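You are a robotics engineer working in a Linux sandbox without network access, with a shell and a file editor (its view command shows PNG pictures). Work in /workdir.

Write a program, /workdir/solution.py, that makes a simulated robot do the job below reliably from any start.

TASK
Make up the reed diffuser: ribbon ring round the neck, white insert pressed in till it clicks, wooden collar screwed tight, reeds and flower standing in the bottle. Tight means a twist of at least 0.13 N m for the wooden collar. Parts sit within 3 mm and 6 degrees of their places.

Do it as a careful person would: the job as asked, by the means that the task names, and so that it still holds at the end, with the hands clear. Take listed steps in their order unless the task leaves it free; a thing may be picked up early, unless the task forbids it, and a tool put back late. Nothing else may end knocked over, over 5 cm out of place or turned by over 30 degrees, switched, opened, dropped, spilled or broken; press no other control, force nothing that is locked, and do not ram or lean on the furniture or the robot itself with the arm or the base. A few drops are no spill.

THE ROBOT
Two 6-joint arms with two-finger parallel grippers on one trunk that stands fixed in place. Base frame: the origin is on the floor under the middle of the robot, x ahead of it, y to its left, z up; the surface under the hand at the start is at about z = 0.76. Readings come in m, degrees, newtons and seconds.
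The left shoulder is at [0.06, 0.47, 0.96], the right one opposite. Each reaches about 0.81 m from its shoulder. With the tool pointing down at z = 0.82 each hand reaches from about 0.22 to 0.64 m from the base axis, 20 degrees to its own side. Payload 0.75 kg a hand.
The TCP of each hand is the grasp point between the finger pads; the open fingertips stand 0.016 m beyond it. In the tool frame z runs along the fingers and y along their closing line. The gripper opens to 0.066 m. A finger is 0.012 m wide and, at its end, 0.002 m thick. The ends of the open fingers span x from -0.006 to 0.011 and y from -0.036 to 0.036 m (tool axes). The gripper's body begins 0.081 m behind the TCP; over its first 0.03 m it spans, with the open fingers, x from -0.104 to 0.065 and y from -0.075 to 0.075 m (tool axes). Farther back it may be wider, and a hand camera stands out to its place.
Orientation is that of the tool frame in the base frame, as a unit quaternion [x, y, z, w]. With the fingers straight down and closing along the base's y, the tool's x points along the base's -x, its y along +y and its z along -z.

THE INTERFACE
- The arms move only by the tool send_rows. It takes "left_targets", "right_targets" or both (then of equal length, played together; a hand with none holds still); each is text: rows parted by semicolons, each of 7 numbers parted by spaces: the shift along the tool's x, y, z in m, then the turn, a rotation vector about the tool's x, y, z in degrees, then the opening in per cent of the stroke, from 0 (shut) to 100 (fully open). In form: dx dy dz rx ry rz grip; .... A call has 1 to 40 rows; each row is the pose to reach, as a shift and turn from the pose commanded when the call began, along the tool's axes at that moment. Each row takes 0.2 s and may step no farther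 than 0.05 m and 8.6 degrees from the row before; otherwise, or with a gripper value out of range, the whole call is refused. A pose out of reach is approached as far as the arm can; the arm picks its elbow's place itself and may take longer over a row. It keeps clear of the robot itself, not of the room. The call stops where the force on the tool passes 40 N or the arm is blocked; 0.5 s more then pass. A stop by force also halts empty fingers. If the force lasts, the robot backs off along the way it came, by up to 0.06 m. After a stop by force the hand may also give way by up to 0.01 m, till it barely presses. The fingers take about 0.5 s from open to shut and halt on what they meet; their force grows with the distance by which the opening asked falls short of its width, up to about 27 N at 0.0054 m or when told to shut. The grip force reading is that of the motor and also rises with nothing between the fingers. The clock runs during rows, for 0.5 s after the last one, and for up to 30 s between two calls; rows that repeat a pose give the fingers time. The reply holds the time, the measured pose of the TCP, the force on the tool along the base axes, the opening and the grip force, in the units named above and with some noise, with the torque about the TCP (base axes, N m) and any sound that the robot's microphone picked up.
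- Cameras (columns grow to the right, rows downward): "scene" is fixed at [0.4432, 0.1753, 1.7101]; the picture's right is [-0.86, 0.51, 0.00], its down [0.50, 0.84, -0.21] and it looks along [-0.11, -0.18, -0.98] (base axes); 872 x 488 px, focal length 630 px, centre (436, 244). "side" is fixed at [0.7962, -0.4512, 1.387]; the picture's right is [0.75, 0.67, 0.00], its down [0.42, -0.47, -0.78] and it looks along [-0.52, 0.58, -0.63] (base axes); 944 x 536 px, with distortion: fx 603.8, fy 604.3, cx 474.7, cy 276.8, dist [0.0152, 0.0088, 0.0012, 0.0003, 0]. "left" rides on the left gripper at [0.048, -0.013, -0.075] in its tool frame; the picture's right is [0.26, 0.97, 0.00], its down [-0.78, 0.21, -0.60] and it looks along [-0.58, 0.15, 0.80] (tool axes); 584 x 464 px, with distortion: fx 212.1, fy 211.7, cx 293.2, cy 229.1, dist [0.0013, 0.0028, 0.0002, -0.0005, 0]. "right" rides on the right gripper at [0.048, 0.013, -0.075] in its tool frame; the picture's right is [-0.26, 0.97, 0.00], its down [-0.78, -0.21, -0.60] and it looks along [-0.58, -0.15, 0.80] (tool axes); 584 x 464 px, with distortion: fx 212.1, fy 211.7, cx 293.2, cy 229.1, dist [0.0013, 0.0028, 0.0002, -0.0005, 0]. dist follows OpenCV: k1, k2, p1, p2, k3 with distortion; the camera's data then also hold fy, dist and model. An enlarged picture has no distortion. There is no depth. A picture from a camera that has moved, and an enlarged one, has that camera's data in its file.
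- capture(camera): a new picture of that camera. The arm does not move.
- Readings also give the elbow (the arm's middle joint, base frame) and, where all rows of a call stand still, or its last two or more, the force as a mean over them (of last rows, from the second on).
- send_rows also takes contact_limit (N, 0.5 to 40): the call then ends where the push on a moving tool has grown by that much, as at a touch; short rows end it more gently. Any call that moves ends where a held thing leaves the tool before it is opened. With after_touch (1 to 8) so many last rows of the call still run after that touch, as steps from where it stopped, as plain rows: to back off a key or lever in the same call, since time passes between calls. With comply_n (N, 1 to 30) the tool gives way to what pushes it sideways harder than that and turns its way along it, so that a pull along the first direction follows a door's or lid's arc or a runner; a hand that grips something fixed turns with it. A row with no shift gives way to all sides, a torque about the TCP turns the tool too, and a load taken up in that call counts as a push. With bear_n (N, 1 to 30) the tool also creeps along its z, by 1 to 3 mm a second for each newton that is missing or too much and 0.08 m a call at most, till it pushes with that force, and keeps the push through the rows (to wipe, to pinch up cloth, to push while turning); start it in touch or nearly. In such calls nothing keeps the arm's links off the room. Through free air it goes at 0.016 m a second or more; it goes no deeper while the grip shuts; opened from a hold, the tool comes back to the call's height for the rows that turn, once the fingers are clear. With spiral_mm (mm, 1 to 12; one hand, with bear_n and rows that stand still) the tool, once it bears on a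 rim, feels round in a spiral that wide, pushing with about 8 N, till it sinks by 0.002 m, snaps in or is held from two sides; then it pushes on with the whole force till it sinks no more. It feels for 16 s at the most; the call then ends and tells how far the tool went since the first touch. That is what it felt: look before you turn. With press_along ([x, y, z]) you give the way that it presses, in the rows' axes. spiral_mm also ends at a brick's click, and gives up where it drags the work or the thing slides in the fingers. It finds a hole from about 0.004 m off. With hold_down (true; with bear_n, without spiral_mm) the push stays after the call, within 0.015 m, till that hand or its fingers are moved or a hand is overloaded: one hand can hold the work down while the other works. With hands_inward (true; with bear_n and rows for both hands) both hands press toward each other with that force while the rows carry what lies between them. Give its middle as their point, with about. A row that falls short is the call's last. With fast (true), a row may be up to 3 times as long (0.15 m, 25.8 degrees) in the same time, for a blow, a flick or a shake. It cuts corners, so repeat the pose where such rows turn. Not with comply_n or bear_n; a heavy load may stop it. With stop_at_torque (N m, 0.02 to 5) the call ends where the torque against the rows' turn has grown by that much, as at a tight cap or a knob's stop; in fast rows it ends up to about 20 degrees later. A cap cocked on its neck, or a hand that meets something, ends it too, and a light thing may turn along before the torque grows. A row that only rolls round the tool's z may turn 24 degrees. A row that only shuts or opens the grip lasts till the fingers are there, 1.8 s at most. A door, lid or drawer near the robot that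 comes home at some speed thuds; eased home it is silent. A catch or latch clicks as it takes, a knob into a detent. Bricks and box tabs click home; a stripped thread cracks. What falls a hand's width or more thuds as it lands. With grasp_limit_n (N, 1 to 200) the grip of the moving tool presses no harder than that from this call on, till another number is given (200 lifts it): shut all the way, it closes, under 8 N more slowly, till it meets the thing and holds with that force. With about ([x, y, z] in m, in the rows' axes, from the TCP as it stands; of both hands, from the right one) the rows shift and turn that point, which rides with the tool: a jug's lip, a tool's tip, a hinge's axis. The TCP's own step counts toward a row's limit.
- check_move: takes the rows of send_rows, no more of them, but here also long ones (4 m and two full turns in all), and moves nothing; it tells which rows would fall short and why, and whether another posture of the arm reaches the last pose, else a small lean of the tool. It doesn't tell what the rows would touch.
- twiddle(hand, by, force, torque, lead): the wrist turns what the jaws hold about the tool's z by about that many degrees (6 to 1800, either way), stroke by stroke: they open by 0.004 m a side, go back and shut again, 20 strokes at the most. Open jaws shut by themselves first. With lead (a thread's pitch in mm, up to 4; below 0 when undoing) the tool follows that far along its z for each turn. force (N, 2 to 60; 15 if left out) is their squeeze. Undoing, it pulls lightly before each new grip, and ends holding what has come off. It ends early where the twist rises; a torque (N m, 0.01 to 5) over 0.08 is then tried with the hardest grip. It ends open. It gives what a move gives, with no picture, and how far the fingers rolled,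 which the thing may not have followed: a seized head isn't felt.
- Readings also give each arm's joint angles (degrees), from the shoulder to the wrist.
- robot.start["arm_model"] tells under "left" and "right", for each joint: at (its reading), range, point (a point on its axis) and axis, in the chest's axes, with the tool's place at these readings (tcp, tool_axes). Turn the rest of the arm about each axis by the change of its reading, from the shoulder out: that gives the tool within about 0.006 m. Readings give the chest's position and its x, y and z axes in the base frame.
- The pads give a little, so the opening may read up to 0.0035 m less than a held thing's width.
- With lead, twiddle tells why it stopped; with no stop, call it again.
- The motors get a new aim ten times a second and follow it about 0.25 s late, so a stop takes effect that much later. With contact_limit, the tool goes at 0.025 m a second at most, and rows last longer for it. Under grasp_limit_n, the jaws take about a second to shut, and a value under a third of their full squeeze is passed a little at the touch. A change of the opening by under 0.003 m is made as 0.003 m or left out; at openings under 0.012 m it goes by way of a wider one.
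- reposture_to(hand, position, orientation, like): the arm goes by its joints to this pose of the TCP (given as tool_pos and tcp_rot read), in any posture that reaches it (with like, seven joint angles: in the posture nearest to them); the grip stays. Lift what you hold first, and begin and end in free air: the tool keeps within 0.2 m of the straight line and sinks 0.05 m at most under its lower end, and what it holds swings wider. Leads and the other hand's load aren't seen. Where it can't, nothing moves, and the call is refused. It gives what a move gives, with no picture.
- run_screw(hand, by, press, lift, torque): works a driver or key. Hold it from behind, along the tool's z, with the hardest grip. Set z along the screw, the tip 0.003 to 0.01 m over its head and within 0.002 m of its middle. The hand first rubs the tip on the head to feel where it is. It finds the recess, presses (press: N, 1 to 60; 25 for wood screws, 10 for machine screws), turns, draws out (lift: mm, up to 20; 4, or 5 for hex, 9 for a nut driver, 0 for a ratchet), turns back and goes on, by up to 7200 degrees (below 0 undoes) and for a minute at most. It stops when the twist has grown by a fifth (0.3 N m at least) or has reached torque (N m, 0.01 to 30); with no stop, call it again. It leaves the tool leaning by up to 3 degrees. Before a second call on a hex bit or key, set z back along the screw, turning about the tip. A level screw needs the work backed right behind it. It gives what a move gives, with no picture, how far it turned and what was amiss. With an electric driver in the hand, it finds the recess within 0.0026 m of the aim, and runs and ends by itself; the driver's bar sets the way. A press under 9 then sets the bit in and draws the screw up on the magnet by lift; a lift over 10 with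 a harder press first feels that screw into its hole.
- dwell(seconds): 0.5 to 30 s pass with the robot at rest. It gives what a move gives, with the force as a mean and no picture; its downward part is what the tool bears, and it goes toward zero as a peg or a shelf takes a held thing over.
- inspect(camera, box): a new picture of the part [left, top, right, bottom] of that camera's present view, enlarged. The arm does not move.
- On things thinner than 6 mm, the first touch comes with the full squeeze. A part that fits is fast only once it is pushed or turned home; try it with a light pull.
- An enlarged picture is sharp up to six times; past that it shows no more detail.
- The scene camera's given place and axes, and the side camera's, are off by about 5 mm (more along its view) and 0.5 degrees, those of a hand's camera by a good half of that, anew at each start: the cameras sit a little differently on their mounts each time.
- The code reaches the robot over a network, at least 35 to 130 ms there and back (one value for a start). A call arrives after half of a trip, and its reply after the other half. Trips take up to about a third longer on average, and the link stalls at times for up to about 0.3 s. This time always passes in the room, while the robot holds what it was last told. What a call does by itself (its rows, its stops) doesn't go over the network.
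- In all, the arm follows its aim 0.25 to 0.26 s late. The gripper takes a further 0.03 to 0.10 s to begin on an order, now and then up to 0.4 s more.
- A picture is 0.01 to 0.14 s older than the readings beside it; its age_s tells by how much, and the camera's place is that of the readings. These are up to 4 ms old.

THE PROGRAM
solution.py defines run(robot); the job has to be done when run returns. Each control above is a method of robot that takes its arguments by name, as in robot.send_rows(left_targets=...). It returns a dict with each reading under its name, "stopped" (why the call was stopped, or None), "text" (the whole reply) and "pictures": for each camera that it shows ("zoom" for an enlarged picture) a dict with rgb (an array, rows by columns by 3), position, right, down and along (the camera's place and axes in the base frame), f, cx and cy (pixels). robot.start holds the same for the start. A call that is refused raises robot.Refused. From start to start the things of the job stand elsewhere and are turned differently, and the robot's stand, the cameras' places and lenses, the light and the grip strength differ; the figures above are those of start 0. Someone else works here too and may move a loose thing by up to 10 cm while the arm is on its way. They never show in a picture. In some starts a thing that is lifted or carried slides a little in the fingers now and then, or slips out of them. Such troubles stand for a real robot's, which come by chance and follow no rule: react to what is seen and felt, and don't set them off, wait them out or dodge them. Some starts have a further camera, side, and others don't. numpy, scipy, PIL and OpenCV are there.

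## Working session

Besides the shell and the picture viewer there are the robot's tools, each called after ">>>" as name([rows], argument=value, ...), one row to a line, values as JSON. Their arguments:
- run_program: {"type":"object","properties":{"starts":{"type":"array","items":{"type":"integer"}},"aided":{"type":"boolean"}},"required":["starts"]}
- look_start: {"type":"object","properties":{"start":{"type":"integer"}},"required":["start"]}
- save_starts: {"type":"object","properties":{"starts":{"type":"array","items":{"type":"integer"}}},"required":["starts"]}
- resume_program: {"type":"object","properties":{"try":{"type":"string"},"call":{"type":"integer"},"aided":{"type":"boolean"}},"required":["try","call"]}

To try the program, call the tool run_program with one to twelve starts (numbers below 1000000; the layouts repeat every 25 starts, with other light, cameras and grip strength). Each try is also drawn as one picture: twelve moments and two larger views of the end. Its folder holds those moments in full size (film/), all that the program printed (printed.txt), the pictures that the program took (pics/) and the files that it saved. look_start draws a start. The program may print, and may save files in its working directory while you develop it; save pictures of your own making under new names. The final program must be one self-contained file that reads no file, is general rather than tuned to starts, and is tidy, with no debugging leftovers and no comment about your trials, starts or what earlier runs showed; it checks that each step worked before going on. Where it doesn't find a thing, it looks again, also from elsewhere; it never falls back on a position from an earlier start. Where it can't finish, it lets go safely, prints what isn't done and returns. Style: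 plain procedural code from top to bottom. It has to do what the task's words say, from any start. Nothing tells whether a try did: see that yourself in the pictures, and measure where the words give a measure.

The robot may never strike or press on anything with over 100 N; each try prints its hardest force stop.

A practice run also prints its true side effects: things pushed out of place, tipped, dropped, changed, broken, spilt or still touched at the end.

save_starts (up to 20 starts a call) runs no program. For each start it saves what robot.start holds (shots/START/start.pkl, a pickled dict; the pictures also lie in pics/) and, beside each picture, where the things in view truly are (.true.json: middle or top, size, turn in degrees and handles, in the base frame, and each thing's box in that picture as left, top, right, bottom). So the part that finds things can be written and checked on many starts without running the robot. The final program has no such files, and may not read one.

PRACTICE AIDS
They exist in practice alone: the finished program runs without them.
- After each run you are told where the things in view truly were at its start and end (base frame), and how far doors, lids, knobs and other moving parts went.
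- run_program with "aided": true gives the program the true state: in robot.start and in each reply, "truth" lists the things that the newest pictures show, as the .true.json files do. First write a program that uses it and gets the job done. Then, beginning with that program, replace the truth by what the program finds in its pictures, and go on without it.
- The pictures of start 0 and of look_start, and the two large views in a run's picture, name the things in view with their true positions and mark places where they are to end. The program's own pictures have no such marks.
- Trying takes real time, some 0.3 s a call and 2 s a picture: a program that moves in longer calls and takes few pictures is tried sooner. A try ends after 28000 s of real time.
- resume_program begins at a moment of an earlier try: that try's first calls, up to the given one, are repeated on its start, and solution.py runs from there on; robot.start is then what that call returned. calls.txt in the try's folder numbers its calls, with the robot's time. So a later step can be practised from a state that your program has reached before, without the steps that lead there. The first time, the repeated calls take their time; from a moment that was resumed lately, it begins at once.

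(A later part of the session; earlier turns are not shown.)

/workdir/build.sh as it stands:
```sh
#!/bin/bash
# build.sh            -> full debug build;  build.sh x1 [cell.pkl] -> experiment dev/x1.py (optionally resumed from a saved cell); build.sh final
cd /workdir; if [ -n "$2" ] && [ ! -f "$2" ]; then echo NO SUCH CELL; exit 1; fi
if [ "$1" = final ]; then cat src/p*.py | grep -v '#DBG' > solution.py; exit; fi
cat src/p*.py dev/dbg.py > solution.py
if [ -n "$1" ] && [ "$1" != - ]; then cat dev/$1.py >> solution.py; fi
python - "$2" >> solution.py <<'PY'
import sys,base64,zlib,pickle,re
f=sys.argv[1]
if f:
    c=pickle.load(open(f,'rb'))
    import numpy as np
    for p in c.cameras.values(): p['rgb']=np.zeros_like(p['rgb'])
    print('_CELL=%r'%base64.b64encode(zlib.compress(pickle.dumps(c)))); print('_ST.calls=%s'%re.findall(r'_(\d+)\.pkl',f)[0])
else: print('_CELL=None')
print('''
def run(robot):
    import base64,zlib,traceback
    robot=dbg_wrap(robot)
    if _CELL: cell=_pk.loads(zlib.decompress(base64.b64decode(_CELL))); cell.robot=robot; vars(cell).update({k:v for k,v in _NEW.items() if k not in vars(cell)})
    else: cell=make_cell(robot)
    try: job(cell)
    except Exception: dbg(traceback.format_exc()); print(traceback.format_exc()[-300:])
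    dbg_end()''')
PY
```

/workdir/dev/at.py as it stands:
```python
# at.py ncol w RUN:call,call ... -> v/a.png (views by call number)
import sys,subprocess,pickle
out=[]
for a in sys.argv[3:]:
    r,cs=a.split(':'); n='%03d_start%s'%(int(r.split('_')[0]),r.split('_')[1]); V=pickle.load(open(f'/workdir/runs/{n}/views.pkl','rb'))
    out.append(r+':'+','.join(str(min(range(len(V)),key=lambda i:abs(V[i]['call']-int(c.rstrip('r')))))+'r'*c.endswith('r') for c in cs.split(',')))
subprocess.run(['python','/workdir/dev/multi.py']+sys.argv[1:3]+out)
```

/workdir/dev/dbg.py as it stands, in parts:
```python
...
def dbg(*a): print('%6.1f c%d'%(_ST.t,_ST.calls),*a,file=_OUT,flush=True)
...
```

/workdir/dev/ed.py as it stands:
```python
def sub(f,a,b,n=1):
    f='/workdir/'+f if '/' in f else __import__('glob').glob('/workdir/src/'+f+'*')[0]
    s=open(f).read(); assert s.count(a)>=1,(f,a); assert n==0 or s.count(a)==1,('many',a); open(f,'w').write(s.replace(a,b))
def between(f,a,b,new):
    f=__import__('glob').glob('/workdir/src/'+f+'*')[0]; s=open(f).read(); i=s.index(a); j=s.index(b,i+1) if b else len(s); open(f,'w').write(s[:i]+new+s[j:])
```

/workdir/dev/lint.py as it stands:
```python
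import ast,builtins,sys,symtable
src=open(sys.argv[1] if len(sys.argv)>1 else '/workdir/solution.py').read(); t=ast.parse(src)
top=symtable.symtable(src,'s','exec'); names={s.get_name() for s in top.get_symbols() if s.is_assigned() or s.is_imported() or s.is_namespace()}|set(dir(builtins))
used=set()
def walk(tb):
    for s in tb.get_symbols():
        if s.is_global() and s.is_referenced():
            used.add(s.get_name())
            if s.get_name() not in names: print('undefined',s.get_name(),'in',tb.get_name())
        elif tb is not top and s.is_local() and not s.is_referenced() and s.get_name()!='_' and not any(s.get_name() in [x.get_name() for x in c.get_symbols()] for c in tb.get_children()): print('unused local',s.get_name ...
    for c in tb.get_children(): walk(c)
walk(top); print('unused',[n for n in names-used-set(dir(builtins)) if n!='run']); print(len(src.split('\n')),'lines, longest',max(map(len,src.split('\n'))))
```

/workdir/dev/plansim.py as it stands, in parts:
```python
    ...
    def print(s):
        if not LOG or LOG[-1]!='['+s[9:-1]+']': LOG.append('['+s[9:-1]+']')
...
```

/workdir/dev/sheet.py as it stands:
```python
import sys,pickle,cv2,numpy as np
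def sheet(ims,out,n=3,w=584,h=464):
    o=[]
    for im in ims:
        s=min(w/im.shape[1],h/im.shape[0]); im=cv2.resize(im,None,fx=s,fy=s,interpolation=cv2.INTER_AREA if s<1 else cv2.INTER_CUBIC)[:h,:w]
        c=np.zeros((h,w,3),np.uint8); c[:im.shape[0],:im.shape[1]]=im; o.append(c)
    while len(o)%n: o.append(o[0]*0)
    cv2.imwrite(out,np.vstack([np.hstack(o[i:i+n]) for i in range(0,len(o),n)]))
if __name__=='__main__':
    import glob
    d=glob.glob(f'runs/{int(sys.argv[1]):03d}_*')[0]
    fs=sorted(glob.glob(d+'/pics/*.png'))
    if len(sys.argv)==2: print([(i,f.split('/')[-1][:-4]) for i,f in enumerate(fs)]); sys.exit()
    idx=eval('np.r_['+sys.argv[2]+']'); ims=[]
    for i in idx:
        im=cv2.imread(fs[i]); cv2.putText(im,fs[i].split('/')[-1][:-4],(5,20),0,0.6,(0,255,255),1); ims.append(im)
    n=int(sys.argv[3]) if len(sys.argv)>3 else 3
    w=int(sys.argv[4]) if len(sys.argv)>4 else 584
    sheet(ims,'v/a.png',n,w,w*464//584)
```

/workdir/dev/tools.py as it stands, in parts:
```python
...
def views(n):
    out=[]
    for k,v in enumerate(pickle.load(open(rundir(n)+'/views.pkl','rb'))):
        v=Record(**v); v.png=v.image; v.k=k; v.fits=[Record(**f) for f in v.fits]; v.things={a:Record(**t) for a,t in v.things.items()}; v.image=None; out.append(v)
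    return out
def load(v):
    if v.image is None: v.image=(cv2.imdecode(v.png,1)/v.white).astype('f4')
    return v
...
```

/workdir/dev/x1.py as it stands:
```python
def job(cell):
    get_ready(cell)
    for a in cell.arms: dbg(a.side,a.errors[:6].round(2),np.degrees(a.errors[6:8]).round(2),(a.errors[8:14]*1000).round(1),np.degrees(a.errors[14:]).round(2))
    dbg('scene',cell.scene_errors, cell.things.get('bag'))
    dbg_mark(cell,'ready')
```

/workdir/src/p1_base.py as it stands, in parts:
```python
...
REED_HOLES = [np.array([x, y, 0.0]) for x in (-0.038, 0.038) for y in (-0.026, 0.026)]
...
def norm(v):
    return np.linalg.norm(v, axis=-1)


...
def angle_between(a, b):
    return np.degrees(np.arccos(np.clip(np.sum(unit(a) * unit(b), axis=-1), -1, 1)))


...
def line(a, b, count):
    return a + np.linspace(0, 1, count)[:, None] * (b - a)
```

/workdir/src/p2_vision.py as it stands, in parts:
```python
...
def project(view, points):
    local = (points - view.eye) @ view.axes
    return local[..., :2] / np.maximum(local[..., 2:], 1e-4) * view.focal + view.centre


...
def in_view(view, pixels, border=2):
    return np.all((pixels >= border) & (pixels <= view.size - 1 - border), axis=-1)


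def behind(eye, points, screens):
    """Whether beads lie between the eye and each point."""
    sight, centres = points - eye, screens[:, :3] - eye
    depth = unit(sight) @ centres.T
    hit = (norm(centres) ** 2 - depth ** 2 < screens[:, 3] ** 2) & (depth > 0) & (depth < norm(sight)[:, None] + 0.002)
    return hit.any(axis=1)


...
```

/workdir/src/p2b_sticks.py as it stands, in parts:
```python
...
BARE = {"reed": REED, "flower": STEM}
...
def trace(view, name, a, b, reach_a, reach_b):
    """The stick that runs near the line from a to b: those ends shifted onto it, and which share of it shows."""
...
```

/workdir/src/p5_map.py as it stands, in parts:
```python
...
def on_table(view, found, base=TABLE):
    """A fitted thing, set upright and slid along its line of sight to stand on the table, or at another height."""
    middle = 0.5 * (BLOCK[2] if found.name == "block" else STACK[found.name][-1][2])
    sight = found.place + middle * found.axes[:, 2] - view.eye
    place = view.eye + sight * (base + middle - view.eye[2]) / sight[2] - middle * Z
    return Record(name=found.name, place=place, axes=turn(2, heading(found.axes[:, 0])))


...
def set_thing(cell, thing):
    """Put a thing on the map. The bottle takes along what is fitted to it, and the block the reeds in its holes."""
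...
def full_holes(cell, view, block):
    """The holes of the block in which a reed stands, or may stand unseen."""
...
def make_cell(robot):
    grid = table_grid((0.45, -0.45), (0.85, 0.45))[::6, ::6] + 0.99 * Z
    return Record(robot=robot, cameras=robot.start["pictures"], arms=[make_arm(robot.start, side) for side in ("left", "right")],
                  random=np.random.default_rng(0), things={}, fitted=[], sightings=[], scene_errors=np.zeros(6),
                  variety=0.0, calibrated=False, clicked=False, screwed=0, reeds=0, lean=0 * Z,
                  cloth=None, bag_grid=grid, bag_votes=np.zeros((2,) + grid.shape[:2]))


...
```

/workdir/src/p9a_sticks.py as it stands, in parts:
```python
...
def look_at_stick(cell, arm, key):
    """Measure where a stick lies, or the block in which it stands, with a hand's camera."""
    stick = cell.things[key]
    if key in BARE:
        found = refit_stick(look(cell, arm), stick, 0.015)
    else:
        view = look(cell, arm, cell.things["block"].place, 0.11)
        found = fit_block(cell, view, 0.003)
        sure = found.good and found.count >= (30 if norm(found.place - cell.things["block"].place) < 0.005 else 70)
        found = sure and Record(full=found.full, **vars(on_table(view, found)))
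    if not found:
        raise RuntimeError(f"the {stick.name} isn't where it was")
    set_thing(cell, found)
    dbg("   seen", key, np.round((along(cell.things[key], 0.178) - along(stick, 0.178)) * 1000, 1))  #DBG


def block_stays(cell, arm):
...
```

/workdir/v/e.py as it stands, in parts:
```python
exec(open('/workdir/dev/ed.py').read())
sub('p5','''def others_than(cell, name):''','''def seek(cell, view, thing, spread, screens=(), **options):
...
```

```bash
cd /workdir && cat src/p2b_sticks.py; sed -n 205,250p src/p5_map.py; python dev/at.py 2 500 89_89:661 2>/dev/null; python dev/at.py 2 600 82_89:661,664; grep -n "survey block" runs/082_start89/out.txt | head -4
```

```text
# ---------------------------------------------------------------- finding sticks

# A stick's frame has its origin at the tip that goes into the bottle, and its z along the stick.
BARE = {"reed": REED, "flower": STEM}
# Mixes of log colours in which a stick stands out: browner than its background, or else darker or lighter.
STANDS_OUT = {"reed": np.array([X - Z, -0.5 * LIGHT]), "flower": np.array([X - Z, 0.5 * LIGHT])}


def stick_at(name, tip, toward):
    return Record(name=name, place=tip, axes=swing(Z, toward - tip))


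def along(stick, lengths):
    return stick.place + np.asarray(lengths)[..., None] * stick.axes[:, 2]


def ridges(view, name, points, shifts):
    """How much it looks as if a stick ran through each point at each sideways shift, from 0 to 1."""
    across = unit(np.cross(points[-1] - points[0], points[0] - view.eye))
    offsets = shifts[:, None] + np.array([-0.0042, -0.0034, -0.0009, 0, 0.0009, 0.0034, 0.0042])
    pixels = project(view, points[:, None, None] + offsets[..., None] * across)
    value = np.log(sample(view.image, pixels) + 0.05) @ STANDS_OUT[name].T
    contrast = (value[:, :, 2:5].mean(axis=2) - np.maximum(value[:, :, :2].mean(axis=2), value[:, :, 5:].mean(axis=2))).max(axis=-1)
    return across, (0.8 * ramp(contrast, 0.035, 0.15) + 0.2 * ramp(contrast, 0.15, 1)) * in_view(view, pixels).all(axis=2)


def trace(view, name, a, b, reach_a, reach_b):
    """The stick that runs near the line from a to b: those ends shifted onto it, and which share of it shows."""
    step, points = 0.0005, line(a, b, 48)
    half = int(max(reach_a, reach_b) / step)
    across, response = ridges(view, name, points, np.arange(-half, half + 1) * step)
    sides = sample(view.image, project(view, points[:, None] + np.outer([-0.012, -0.006, 0.006, 0.012], across))).mean(axis=2)
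    shown = ~behind(view.eye, points, view.screens) & in_view(view, project(view, points))
    shown &= (np.median(sides, axis=1) > 0.25) | (name != "reed")
    ends = np.stack(np.meshgrid(*[np.arange(-int(r / step), int(r / step) + 1) for r in (reach_a, reach_b)]), -1).reshape(-1, 2)
    columns = np.rint(line(ends[:, 0], ends[:, 1], len(points))).astype(int) + half
    scores = np.take_along_axis(response, columns, axis=1)[shown].sum(axis=0) / max(shown.sum(), 16)
    best = ends[np.argmax(scores * (1 - 0.2 * np.abs(ends).mean(axis=1) / half))]
    weights = np.maximum(scores - 0.85 * scores[np.all(ends == best, axis=1)], 0) * (np.abs(ends - best).max(axis=1) < 6) + 1e-12
    shifts = weights @ ends / weights.sum() * step
    dbg_trace(view, a, b, a + shifts[0] * across, b + shifts[1] * across, scores.max())  #DBG
    return Record(a=a + shifts[0] * across, b=b + shifts[1] * across, match=float(scores[np.all(ends == best, axis=1)][0]))


def end_shift(view, stick, length, reach):
    """How far along a stick the end of its bare part lies beyond a length."""
    shifts = np.arange(-reach - 0.012, reach + 0.0121, 0.001)
    profile = ridges(view, stick.name, along(stick, length + shifts), np.array([-0.0007, 0, 0.0007]))[1].max(axis=1)
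    return shifts[12 + np.argmax(np.convolve(profile, np.sign(np.arange(-12, 13)), "valid"))]


def at_height(view, point, z):
    return view.eye + (point - view.eye) * (z - view.eye[2]) / np.minimum(point[..., 2:] - view.eye[2], -1e-3)


def spot_sticks(view, name, grid):
    """Likely poses of a stick that lies on the table, best first."""
    masks = level_masks(view, grid, TABLE + (0.010 if name == "flower" else 0.002))
    mask = masks.tan if name == "flower" else masks.dark * ramp(band(masks.cloth, 0.005, 0.010), 0.3, 0.6)
    thin = cv2.GaussianBlur(cv2.morphologyEx(mask, cv2.MORPH_TOPHAT, np.ones((6, 6))), (0, 0), 0.8)
    size, found = int(np.hypot(*thin.shape)), []
    middle = (np.array(thin.shape[::-1]) - 1) / 2
    for degrees in range(180):
        back = turn(2, degrees)[:2, :2]
        warp = np.c_[back, middle - back @ [size / 2, size / 2]]
        score = cv2.blur(cv2.warpAffine(thin, warp, (size, size), flags=cv2.WARP_INVERSE_MAP | cv2.INTER_LINEAR),
                         (int(BARE[name] / GRID), 1), borderType=cv2.BORDER_CONSTANT)
        _, best, _, where = cv2.minMaxLoc(score)
        found.append((best, grid[0, 0] + np.r_[(warp @ np.r_[where, 1])[::-1] * GRID, TABLE], np.r_[back[::-1, 0], 0]))
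    sticks = []
    for score, centre, way in sorted(found, key=lambda each: -each[0]):
        if score > 0.15 and all(abs(way @ stick.axes[:, 2]) < 0.97 for stick in sticks):
            ends = centre + np.array([[-0.5], [0.5]]) * BARE[name] * way + 0.002 * Z
            if name == "flower":
                heads = [np.mean(colour_masks(sample(view.image, project(view, (
                    centre + side * (STEM + HEAD) / 2 * way + np.vstack([circle(r, 0.025, 24) for r in (0.005, 0.012)]))[None]))).cream)
                    for side in (-1, 1)]
                ends = ends[np.argsort(heads)] + [0 * Z, 0.017 * Z]
            sticks.append(stick_at(name, *ends))
    return sticks[:3]


def refit_stick(view, stick, reach):
    """Refine the pose of a stick that lies on the table; None if it isn't there."""
    length = BARE[stick.name]
    a, b = along(stick, [0, length])
    seen = trace(view, stick.name, a, b, 2 * reach, reach)
    if seen.match < 0.5:
        return None
    stick = stick_at(stick.name, at_height(view, seen.a, a[2]), at_height(view, seen.b, b[2]))
    stick.place = at_height(view, seen.b, b[2]) - length * stick.axes[:, 2]
    stick.place = along(stick, end_shift(view, stick, length, reach))
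    return stick
        if shown.mean() < 0.5 or trace(view, "reed", a, b, 0.003, 0.006).match > 0.3:
            full.append(index)
    return full


def locate_stick(cell, arm, view, name):
    """A stick that lies on the table, sought in a wide view and checked in an enlarged one; None if there is none."""
    for guess in spot_sticks(view, name, table_grid((0.1, -0.52), (0.8, 0.48))):
        found = refit_stick(look(cell, arm, along(guess, [0, STEM + HEAD]), 0.035), guess, 0.015)
        if found:
            return found
    return None


def note_bag(cell, view):
    """The gift bag is the one tall thing near the work; its teal bow gives it away."""
    pixels = project(view, cell.bag_grid)
    rgb = sample(view.image, pixels)
    cell.bag_votes += [(rgb[..., 2] > 1.5 * rgb[..., 0] + 0.08) & (rgb[..., 1] > 1.3 * rgb[..., 0]), in_view(view, pixels)]
    score = cv2.blur(cell.bag_votes[0] / (cell.bag_votes[1] + 0.5), (7, 7))
    if score.max() > 0.2:
        place = cell.bag_grid.reshape(-1, 3)[np.argmax(score)]
        cell.things["bag"] = Record(name="bag", place=np.array([place[0] + 0.03, place[1], TABLE]), axes=np.eye(3))


def find_round_or_block(cell, arm, view, name, base=TABLE):
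    """A thing that stands at a height, sought in a wide view and fitted in an enlarged one; None if there is none."""
    for guess in spot(view, name, table_grid(), base):
        if name in HOLE and "bottle" in cell.things and behind(view.eye, guess.place[None], beads(along(cell.things["bottle"], 0.11), 0.02))[0]:
            continue
        top = {"bottle": 0.1, "block": REED}.get(name, 0) * Z
        close = look(cell, arm, guess.place + [0 * Z, top], 0.09 if name == "block" else 0.05)
        seen = locate(cell, close, name, guess.place, 0.012, lean=2.0)
        if seen:
            found = on_table(close, seen, base)
            if name == "block":
                found.full = full_holes(cell, close, found)
            elif not cell.calibrated:
                add_sighting(cell, close, seen, found)
            return found
    return None


def survey(cell, names, arm=None):
    """Look for things all over the table, from the scene camera or a hand's, and map them. Gives those not found."""
    view, missing = look(cell, arm), []
8:  10.0 c13    survey block [ 0.3847 -0.1684  0.76  ] [1, 2, 3]
57:  95.3 c49    survey block [ 0.3902 -0.1641  0.76  ] [1, 2, 3]
517: 792.7 c661    survey block [ 0.3907 -0.1638  0.76  ] [1]
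538: 820.9 c684    survey block [ 0.3906 -0.1638  0.76  ] [1]
```

View /workdir/v/a.png

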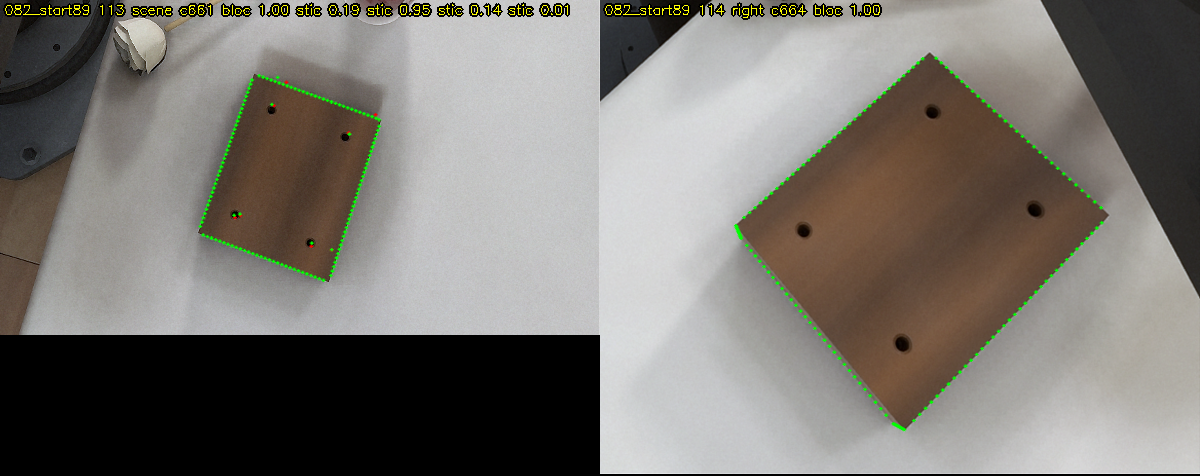

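```bash
cd /workdir && grep -n "def full_holes" -A14 src/p5_map.py; cat dev/tools.py; grep -n "def holding" -A5 src/p6_parts.py; grep -h " opening 0.00" runs/07[6-9]*/out.txt runs/082*/out.txt | awk '{print $4}' | sort -n | uniq -c
```

```text
198:def full_holes(cell, view, block):
199-    """The holes of the block in which a reed stands, or may stand unseen."""
200-    full = []
201-    for index, hole in enumerate(REED_HOLES):
202-        a, b = block.place + block.axes @ hole + np.outer([0.05, REED], Z)
203-        points = line(a, b, 12)
204-        shown = ~behind(view.eye, points, view.screens) & in_view(view, project(view, points))
205-        if shown.mean() < 0.5 or trace(view, "reed", a, b, 0.003, 0.006).match > 0.3:
206-            full.append(index)
207-    return full
208-
209-
210-def locate_stick(cell, arm, view, name):
211-    """A stick that lies on the table, sought in a wide view and checked in an enlarged one; None if there is none."""
212-    for guess in spot_sticks(view, name, table_grid((0.1, -0.52), (0.8, 0.48))):
import pickle, json, glob, sys, os
sys.path.insert(0,'/workdir/dev')
from sheet import sheet
for f in sorted(glob.glob('/workdir/src/p*.py')): exec(compile(open(f).read(),f,'exec'))
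np.set_printoptions(precision=4,suppress=True,linewidth=200)
NAMES={'ring':'ribbon ring','insert':'neck insert','collar':'wooden collar','bottle':'diffuser bottle','block':'reed block','flower':'wood flower'}
def rawview(p,white=None): return make_view(p,np.array(p['position']),np.c_[p['right'],p['down'],p['along']],white)
def loadpic(f):
    f=f.replace('.png','')
    p={k:(np.array(v) if isinstance(v,list) else v) for k,v in json.load(open(f+'.json')).items()}; p['rgb']=cv2.imread(f+'.png')[:,:,::-1]; return p
def start_truth(s):
    T={}
    for f in glob.glob(f'/workdir/shots/{s%25}/pics/*.true.json'):
        for t in json.load(open(f))['things']:
            for k,n in NAMES.items():
                if t['name']==n: T[k]=t
    return T
def draw(view,fits,scale=1,crop=False):
    im=np.clip(view.image[:,:,::-1]*190,0,255).astype('u1')
    if crop:
        P=np.vstack([f.debug[0] for f in fits if hasattr(f,'debug')] or [view.size[None]/2]); P=np.clip(P,0,view.size-1)
        c=(P.min(0)+P.max(0))/2; r=max(np.ptp(P,axis=0).max()*0.6,15); scale=crop/2/r; o=c-r
    else: o=np.zeros(2)
    im=cv2.warpAffine(im,np.array([[scale,0,-o[0]*scale],[0,scale,-o[1]*scale]]),(crop,crop) if crop else tuple((view.size*scale).astype(int)),flags=cv2.INTER_CUBIC)
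    for f in fits:
        if not hasattr(f,'debug'): continue
        for a,b,g,u in zip(*f.debug[:4]):
            cv2.circle(im,tuple(np.round(np.clip((a-o)*scale,-1e4,1e4)*16).astype(int)),18,(0,255,0) if g else (0,0,255) if u else (255,0,0),-1,cv2.LINE_AA,4)
    return im
def label(im,t):
    cv2.putText(im,t,(4,14),0,0.45,(0,0,0),3); cv2.putText(im,t,(4,14),0,0.45,(0,255,255),1); return im
def rundir(n): return glob.glob(f'/workdir/runs/{int(n):03d}_*')[0] if '_' not in str(n) else f'/workdir/runs/{n}'
def views(n):
    out=[]
    for k,v in enumerate(pickle.load(open(rundir(n)+'/views.pkl','rb'))):
        v=Record(**v); v.png=v.image; v.k=k; v.fits=[Record(**f) for f in v.fits]; v.things={a:Record(**t) for a,t in v.things.items()}; v.image=None; out.append(v)
    return out
def load(v):
    if v.image is None: v.image=(cv2.imdecode(v.png,1)/v.white).astype('f4')
    return v
def lastfits(v): return list({f.name:f for f in v.fits}.values())
def truth_cell(s):
    st=pickle.load(open(f'/workdir/shots/{s}/start.pkl','rb')); cell=make_cell(Record(start=st)); T=start_truth(s)
    for k,t in T.items():
        c=np.array(t['centre'])
        if k=='flower':
            d=turn(2,t['yaw']-90)@turn(1,t['tilt']-90)@X; cell.things[k]=Record(name=k,place=c-0.118*d,axes=swing(Z,d))
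        else: set_thing(cell,Record(name=k,place=np.r_[c[:2],TABLE],axes=turn(2,t['yaw']),full=[0,1,2]))
    for f in glob.glob(f'/workdir/shots/{s}/pics/*.true.json'):
        for t in json.load(open(f))['things']:
            if t['name'].endswith('gift bow'): cell.things['bag']=Record(name='bag',place=np.array([t['centre'][0]+0.03,t['centre'][1],TABLE]),axes=np.eye(3))
    for a in cell.arms: a.aim=a.joints=rest_posture(a)
    return cell
def dbg_trace(*a): pass
def dbg(*a): pass
121:def holding(arm):
122-    if arm.load.name in BARE:
123-        return 0.0003 < arm.opening < 0.006
124-    return -0.006 < arm.opening - GRASP[arm.load.name].width < 0.004
125-
126-
      1 0.0004
      1 0.0006
      3 0.0007
      5 0.0008
      2 0.0009
      3 0.001
      4 0.0011
      1 0.0012
      6 0.0013
     10 0.0014
     16 0.0015
     14 0.0016
     11 0.0017
     11 0.0018
     12 0.0019
     10 0.002
      1 0.0021
      4 0.0027
      4 0.0028
      4 0.0029
     10 0.003
     12 0.0031
      7 0.0032
      3 0.0033
      7 0.0034
      3 0.0035
      1 0.0036
      1 0.0043
      1 0.0085
```

```bash
cd /workdir && cat > v/t30.py <<'E'
exec(open('/workdir/dev/tools.py').read())
import re
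rows=[]
for d in sorted(glob.glob('/workdir/runs/079_*')+glob.glob('/workdir/runs/082_*')):
    n=d.split('/')[-1]; log=open(d+'/out.txt').read()
    calls={int(c):int(k) for c,k in re.findall(r'c(\d+)    seen (\d) ',log)}
    for v in views(n):
        if v.call in calls and v.cam!='scene' and any(f.name=='block' for f in v.fits):
            load(v); b=on_table(v,[f for f in v.fits if f.name=='block'][-1]); full=v.things['block'].full; out=[]
            for index,hole in enumerate(REED_HOLES):
                a,e=b.place+b.axes@hole+np.outer([0.04,0.13],Z); P=line(a,e,12)
                sh=(~behind(v.eye,P,v.screens)&in_view(v,project(v,P))).mean()
                m=trace(v,'reed',a,e,0.003,0.005).match; ang=angle_between(a-v.eye,-Z)
                rows.append((index in full,index==calls[v.call],sh,m,ang,n,v.call,index))
for name,sel in (('target',lambda r:r[1]),('other full',lambda r:r[0] and not r[1]),('empty',lambda r:not r[0])):
    R=[r for r in rows if sel(r)]; print(name,len(R),'shown',np.percentile([r[2] for r in R],[0,10,50,100]),'match',np.percentile([r[3] for r in R],[0,5,10,25,50,75,90,95,100]),'ang',np.percentile([r[4] for r in R],[0,50,100]))
    print([ (r[5][-7:],r[6],r[7],round(r[2],2),round(r[3],2)) for r in sorted(R,key=lambda r:r[3]*(1 if name!='empty' else -1))[:12]])
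E
timeout 500 python v/t30.py; grep -n "REED_HOLES" src/*.py
```

```text
src/p1_base.py:31:REED_HOLES = [np.array([x, y, 0.0]) for x in (-0.038, 0.038) for y in (-0.026, 0.026)]
src/p5_map.py:192:        for index, hole in enumerate(REED_HOLES):
src/p5_map.py:201:    for index, hole in enumerate(REED_HOLES):Traceback (most recent call last):
  File "/workdir/v/t30.py", line 9, in <module>
    load(v); b=on_table(v,[f for f in v.fits if f.name=='block'][-1]); full=v.things['block'].full; out=[]
                                                                            ^^^^^^^^^^^^^^^^^^^^^^
AttributeError: 'types.SimpleNamespace' object has no attribute 'full'
```

```bash
cd /workdir && sed -i "s/full=v.things\['block'\].full/full=[k for k in v.things if isinstance(k,int)]/" v/t30.py && timeout 500 python v/t30.py; sed -n 178,197p src/p5_map.py
```

```text
target 68 shown [1. 1. 1. 1.] match [0.0655 0.1162 0.1827 0.6941 0.8179 0.832  0.8419 0.8472 0.8787] ang [ 8.6759 11.1389 13.9662]
[('start89', 848, 1, np.float64(1.0), 0.07), ('start89', 711, 1, np.float64(1.0), 0.07), ('start89', 893, 1, np.float64(1.0), 0.08), ('start89', 688, 1, np.float64(1.0), 0.09), ('start89', 827, 1, np.float64(1.0), 0.16), ('start89', 804, 1, np.float64(1.0), 0.17), ('start89', 870, 1, np.float64(1.0), 0.18), ('start89', 664, 1, np.float64(1.0), 0.18), ('start76', 476, 1, np.float64(1.0), 0.27), ('start52', 609, 1, np.float64(1.0), 0.29), ('start79', 501, 1, np.float64(1.0), 0.48), ('start52', 688, 2, np.float64(1.0), 0.55)]
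other full 60 shown [0.     0.7417 1.     1.    ] match [0.     0.8184 0.8435 0.8588 0.8812 0.895  0.9088 0.9172 0.9264] ang [11.7836 20.9232 28.1986]
[('start65', 535, 3, np.float64(0.0), 0.0), ('start91', 539, 1, np.float64(0.25), 0.57), ('start75', 440, 2, np.float64(0.83), 0.79), ('start56', 406, 3, np.float64(1.0), 0.82), ('start53', 552, 3, np.float64(1.0), 0.84), ('start76', 476, 2, np.float64(0.75), 0.84), ('start67', 390, 2, np.float64(1.0), 0.84), ('start53', 468, 3, np.float64(0.92), 0.84), ('start62', 413, 2, np.float64(0.75), 0.84), ('start52', 609, 3, np.float64(0.92), 0.85), ('start82', 578, 1, np.float64(0.83), 0.85), ('start55', 506, 3, np.float64(1.0), 0.85)]
empty 144 shown [0.   0.75 1.   1.  ] match [0.     0.0003 0.0011 0.0119 0.0534 0.0898 0.2571 0.3257 0.9621] ang [ 1.8061 17.7084 30.0477]
[('start56', 406, 0, np.float64(1.0), 0.96), ('start65', 535, 0, np.float64(1.0), 0.57), ('start83', 383, 0, np.float64(1.0), 0.5), ('start88', 433, 0, np.float64(1.0), 0.43), ('start62', 413, 0, np.float64(1.0), 0.42), ('start75', 440, 0, np.float64(1.0), 0.35), ('start60', 598, 0, np.float64(1.0), 0.33), ('start52', 609, 0, np.float64(1.0), 0.33), ('start69', 533, 0, np.float64(1.0), 0.32), ('start68', 553, 0, np.float64(1.0), 0.31), ('start55', 420, 0, np.float64(1.0), 0.3), ('start53', 468, 0, np.float64(1.0), 0.3)]
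    errors = values[:len(spreads)] * spreads
    cell.arms[0].errors, cell.arms[1].errors, cell.scene_errors = np.split(errors, [len(ARM_ERRORS), 2 * len(ARM_ERRORS)])
    for thing, place in zip(things, values[len(spreads):].reshape(-1, 2) * 0.01):
        thing.place = np.r_[place, thing.place[2]]
    dbg_calibration(cell, misfit(values)[len(spreads):].reshape(-1, 3))  #DBG


def set_thing(cell, thing):
    """Put a thing on the map. The bottle takes along what is fitted to it, and the block the reeds in its holes."""
    cell.things[thing.name] = thing
    if thing.name == "bottle":
        for name in cell.fitted:
            cell.things[name] = Record(name=name, place=thing.place + SEAT[name] * Z, axes=np.eye(3))
    if thing.name == "block":
        for index, hole in enumerate(REED_HOLES):
            cell.things.pop(index, None)
            if index in thing.full:
                cell.things[index] = Record(name="reed", place=thing.place + thing.axes @ hole + 0.004 * Z, axes=np.eye(3))
```

```bash
cd /workdir && python - <<'E'
exec(open('/workdir/dev/ed.py').read())
sub('p5','''    """The holes of the block in which a reed stands, or may stand unseen."""
''','''    """The holes of the block in which a reed stands, or may stand unseen. From straight above, an empty one looks the same."""
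''')
sub('p5','''        if shown.mean() < 0.5 or trace(view, "reed", a, b, 0.003, 0.006).match > 0.3:
''','''        tried = any(norm((a - empty)[:2]) < 0.015 for empty in cell.empty_holes)
        if not tried and (shown.mean() < 0.5 or trace(view, "reed", a, b, 0.003, 0.006).match > 0.3):
''')
sub('p5','screwed=0, reeds=0, lean','screwed=0, reeds=0, empty_holes=[], lean')
sub('p9a','''    set_thing(cell, found)
    dbg("   seen", key''','''    set_thing(cell, found)
    if key not in BARE and key not in full_holes(cell, view, found):
        cell.empty_holes.append(cell.things[key].place)
    dbg("   seen", key''')
E
grep -n "_NEW" dev/dbg.py | head -2
for s in 91 67; do echo == $s; awk '/STEP the reeds/,0' runs/082_start$s/out.txt | grep -vE " (feel|advance|line_up|travel|righted|vantages|nudged|miss|TRUE (ring|insert|collar|bottle|flower|block)) " | cut -c1-170 | grep -B9 -A7 TROUBLE; done; echo == 84; grep -B14 -A3 TROUBLE runs/082_start84/out.txt | grep -v " travel "| cut -c1-170
```

```text
72:_NEW=dict(lean=0*Z,variety=0.0,cloth=np.ones((400,640),"f4"))
== 91
 565.7 c482    at stick True [-0.7 -0.2 -0.4]
 568.1 c483    opening 0.0034
 574.9 c491    block 1.0 53 [-2.3 -0.   0.2]
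 579.8 c494    block 1.0 146 [-1.7  0.2  0. ]
 581.6 c495 entry reed left [ 75.  27.  79. -63. 108. -72.] 1.87
 592.9 c500    watch 0.7 [ 0.4  8.6 -2.4] 0.82
 595.8 c502    watch 0.77 [-3.7  8.2 -4. ] 0.42
 595.8 c503    watch 0.63 [-1.9  4.9 -0.4] 0.49
 595.8 c503    stick [[-8.6, 35.5, -6.7], [4.3, -25.8, 4.8]]
 595.8 c503 TROUBLE the reed has slipped in the fingers
 595.8 c504    TRUE reeds [([0.324, 0.151, 1.074], 11), ([0.355, -0.06, 0.859], 1), ([0.42, 0.003, 0.859], 1)]
 595.8 c504 MARK t1
 607.7 c509    survey bottle [0.3218 0.1382 0.76  ] 
 607.7 c510    survey block [ 0.3814 -0.0287  0.76  ] [1, 2]
 607.7 c511    survey flower [0.492  0.0189 0.762 ] 
 607.7 c511 entry reed left [ 74.  21.  85. -55. 105. -49.] 1.89
 623.9 c515    watch 0.86 [-1.5 -1.4  0.3] 0.25
 623.9 c516    watch 0.78 [-2.7 -0.4  0.2] 0.32
 623.9 c516 TROUBLE the reed has slipped in the fingers
 623.9 c517    TRUE reeds [([0.321, 0.15, 1.071], 32), ([0.355, -0.06, 0.859], 1), ([0.42, 0.003, 0.859], 1)]
 623.9 c517 MARK t2
 633.7 c522    survey bottle [0.3232 0.1379 0.76  ] 
 633.7 c523    survey block [ 0.3814 -0.0287  0.76  ] [1, 2]
 633.7 c524    survey flower [0.492 0.019 0.762] 
 647.5 c530    borne 0.02 -1.69 12.1
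 656.0 c536    survey reed [0.3119 0.2439 0.762 ] 
== 67
 462.6 c390    block 1.0 149 [ 0.6 -0.  -1.1]
 462.6 c390    seen 3 [0.4 0.2 0. ]
 473.3 c398    at stick True [ 0.1 -1.  -0.8]
 474.9 c399    opening 0.0028
 481.8 c407    block 1.0 109 [-0.7  0.2  1.9]
 483.6 c408 entry reed left [ 86.  33.  66. -66. 106. -77.] 1.86
 490.3 c412    watch 0.85 [-1.8  2.5 -1.4] 0.74
 493.3 c414    watch 0.79 [-4.1 -0.5 -0.2] 0.17
 493.3 c415    watch 0.72 [-4.1 -1.3 -0.5] 0.13
 493.3 c415 TROUBLE the reed has slipped in the fingers
 493.3 c416    TRUE reeds [([0.265, 0.057, 1.069], 8), ([0.348, -0.113, 0.859], 1), ([0.416, -0.052, 0.859], 1)]
 493.3 c416 MARK t1
 503.7 c424    survey bottle [0.2652 0.0477 0.76  ] 
 503.7 c425    survey block [ 0.3784 -0.0846  0.76  ] [1, 2]
 503.7 c426    survey flower [ 0.2869 -0.255   0.7622] 
 503.7 c426 entry reed left [ 87.  14.  95. -71.  76. -78.] 1.85
 521.3 c430    watch 0.84 [-2.8  1.3 -1.1] 0.52
== 84
 200.8 c118    swung ring 0.75 [-0.6  0.8  1.1] [-6.9 -9.1]
 200.8 c118    entered [-0.3 -0.9 -4.6] 1.4
 202.6 c119    advance [ 1.1  0.1 -3. ] [-0.1 -0.   0. ]
 203.6 c120    advance [ 1.3 -0.8 -5.3] [-0.4  0.1  0. ]
 204.5 c121    advance [ 0.2 -2.4 -8.1] [-1.2  0.5 -0. ]
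 206.0 c122    advance [-0.8 -0.1 -5. ] [-0.2  0.2 -0.2]
 207.0 c123    advance [-0.9 -1.2 -2. ] [-0.2 -0.1 -0.1]
 208.0 c124    advance [-2.1 -0.7 -2.1] [-0.2  0.3  0.3]
 208.9 c125    advance [-0.5  1.1  4.3] [ 0.3 -0.1  0.1]
 210.3 c127    seen bottle [0.  0.2] 0.79
 210.3 c128    swung ring 0.82 [1.4 2.  2.3] [-18.2 -26.4]
 213.3 c130    line_up [ 0.1  2.9 -0. ] [ 0.3  0.  -0.1]
 222.3 c140    seen ring [-0.7 -1.3] 0.92
 222.3 c140 TROUBLE the hand can't hold the ring over the bottle
 222.3 c141    TRUE ring [ 0.307  -0.0003  0.7595] yaw 139.0 tilt 0
 222.3 c141    TRUE insert [0.377  0.06   0.7595] yaw -33.0 tilt 0
 222.3 c141    TRUE collar [0.264 0.185 0.76 ] yaw -175.0 tilt 0
--
 345.5 c258    creep 1.5
 346.4 c259    creep 1.5
 347.4 c260    creep 1.4
 348.4 c261    creep 1.3
 349.3 c263    back [13.3  1.2 -4.7] 2.5 (21, 0.882) (2, 0.82)
 349.3 c264    swung insert 0.85 [-3.5  3.3  2.2] [  9.9 -15.1]
 349.3 c264    CMP insert [-1.4  0.9  0.7] 18.3 21
 351.2 c266    swung insert 0.82 [-3.9  3.1  2.5] [  9.7 -11.6]
 351.2 c266    CMP insert [-1.1  0.9  1.7] 15.3 15
 351.2 c266    free plug 2.3
 355.4 c268    line_up [ 1.7  0.5 -0. ] [-0.1  0.   0.3]
 361.2 c275    borne 0.17 -1.25 3.8
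 365.5 c279    seen insert [-3.3 -2.5] 0.8
 365.5 c279 TROUBLE the insert doesn't go into the bore
 365.5 c280    TRUE ring [0.3133 0.109  0.8515] yaw -175.0 tilt 0
 365.5 c280    TRUE insert [0.383  0.097  0.7595] yaw 14.0 tilt 0
 365.5 c280    TRUE collar [0.264 0.185 0.76 ] yaw -175.0 tilt 0
```

```bash
cd /workdir && sed -i 's/^_NEW=dict(/_NEW=dict(empty_holes=[],/' dev/dbg.py && ./build.sh final; python dev/lint.py | grep -E "undefined|unused \["; ./build.sh x32; wc -l solution.py; cut -c1-220 v/ps_b.txt | awk '{print $2}' | sort -n | tail -3
```

```text
unused []
2796 solution.py
26s
36s
40s
```

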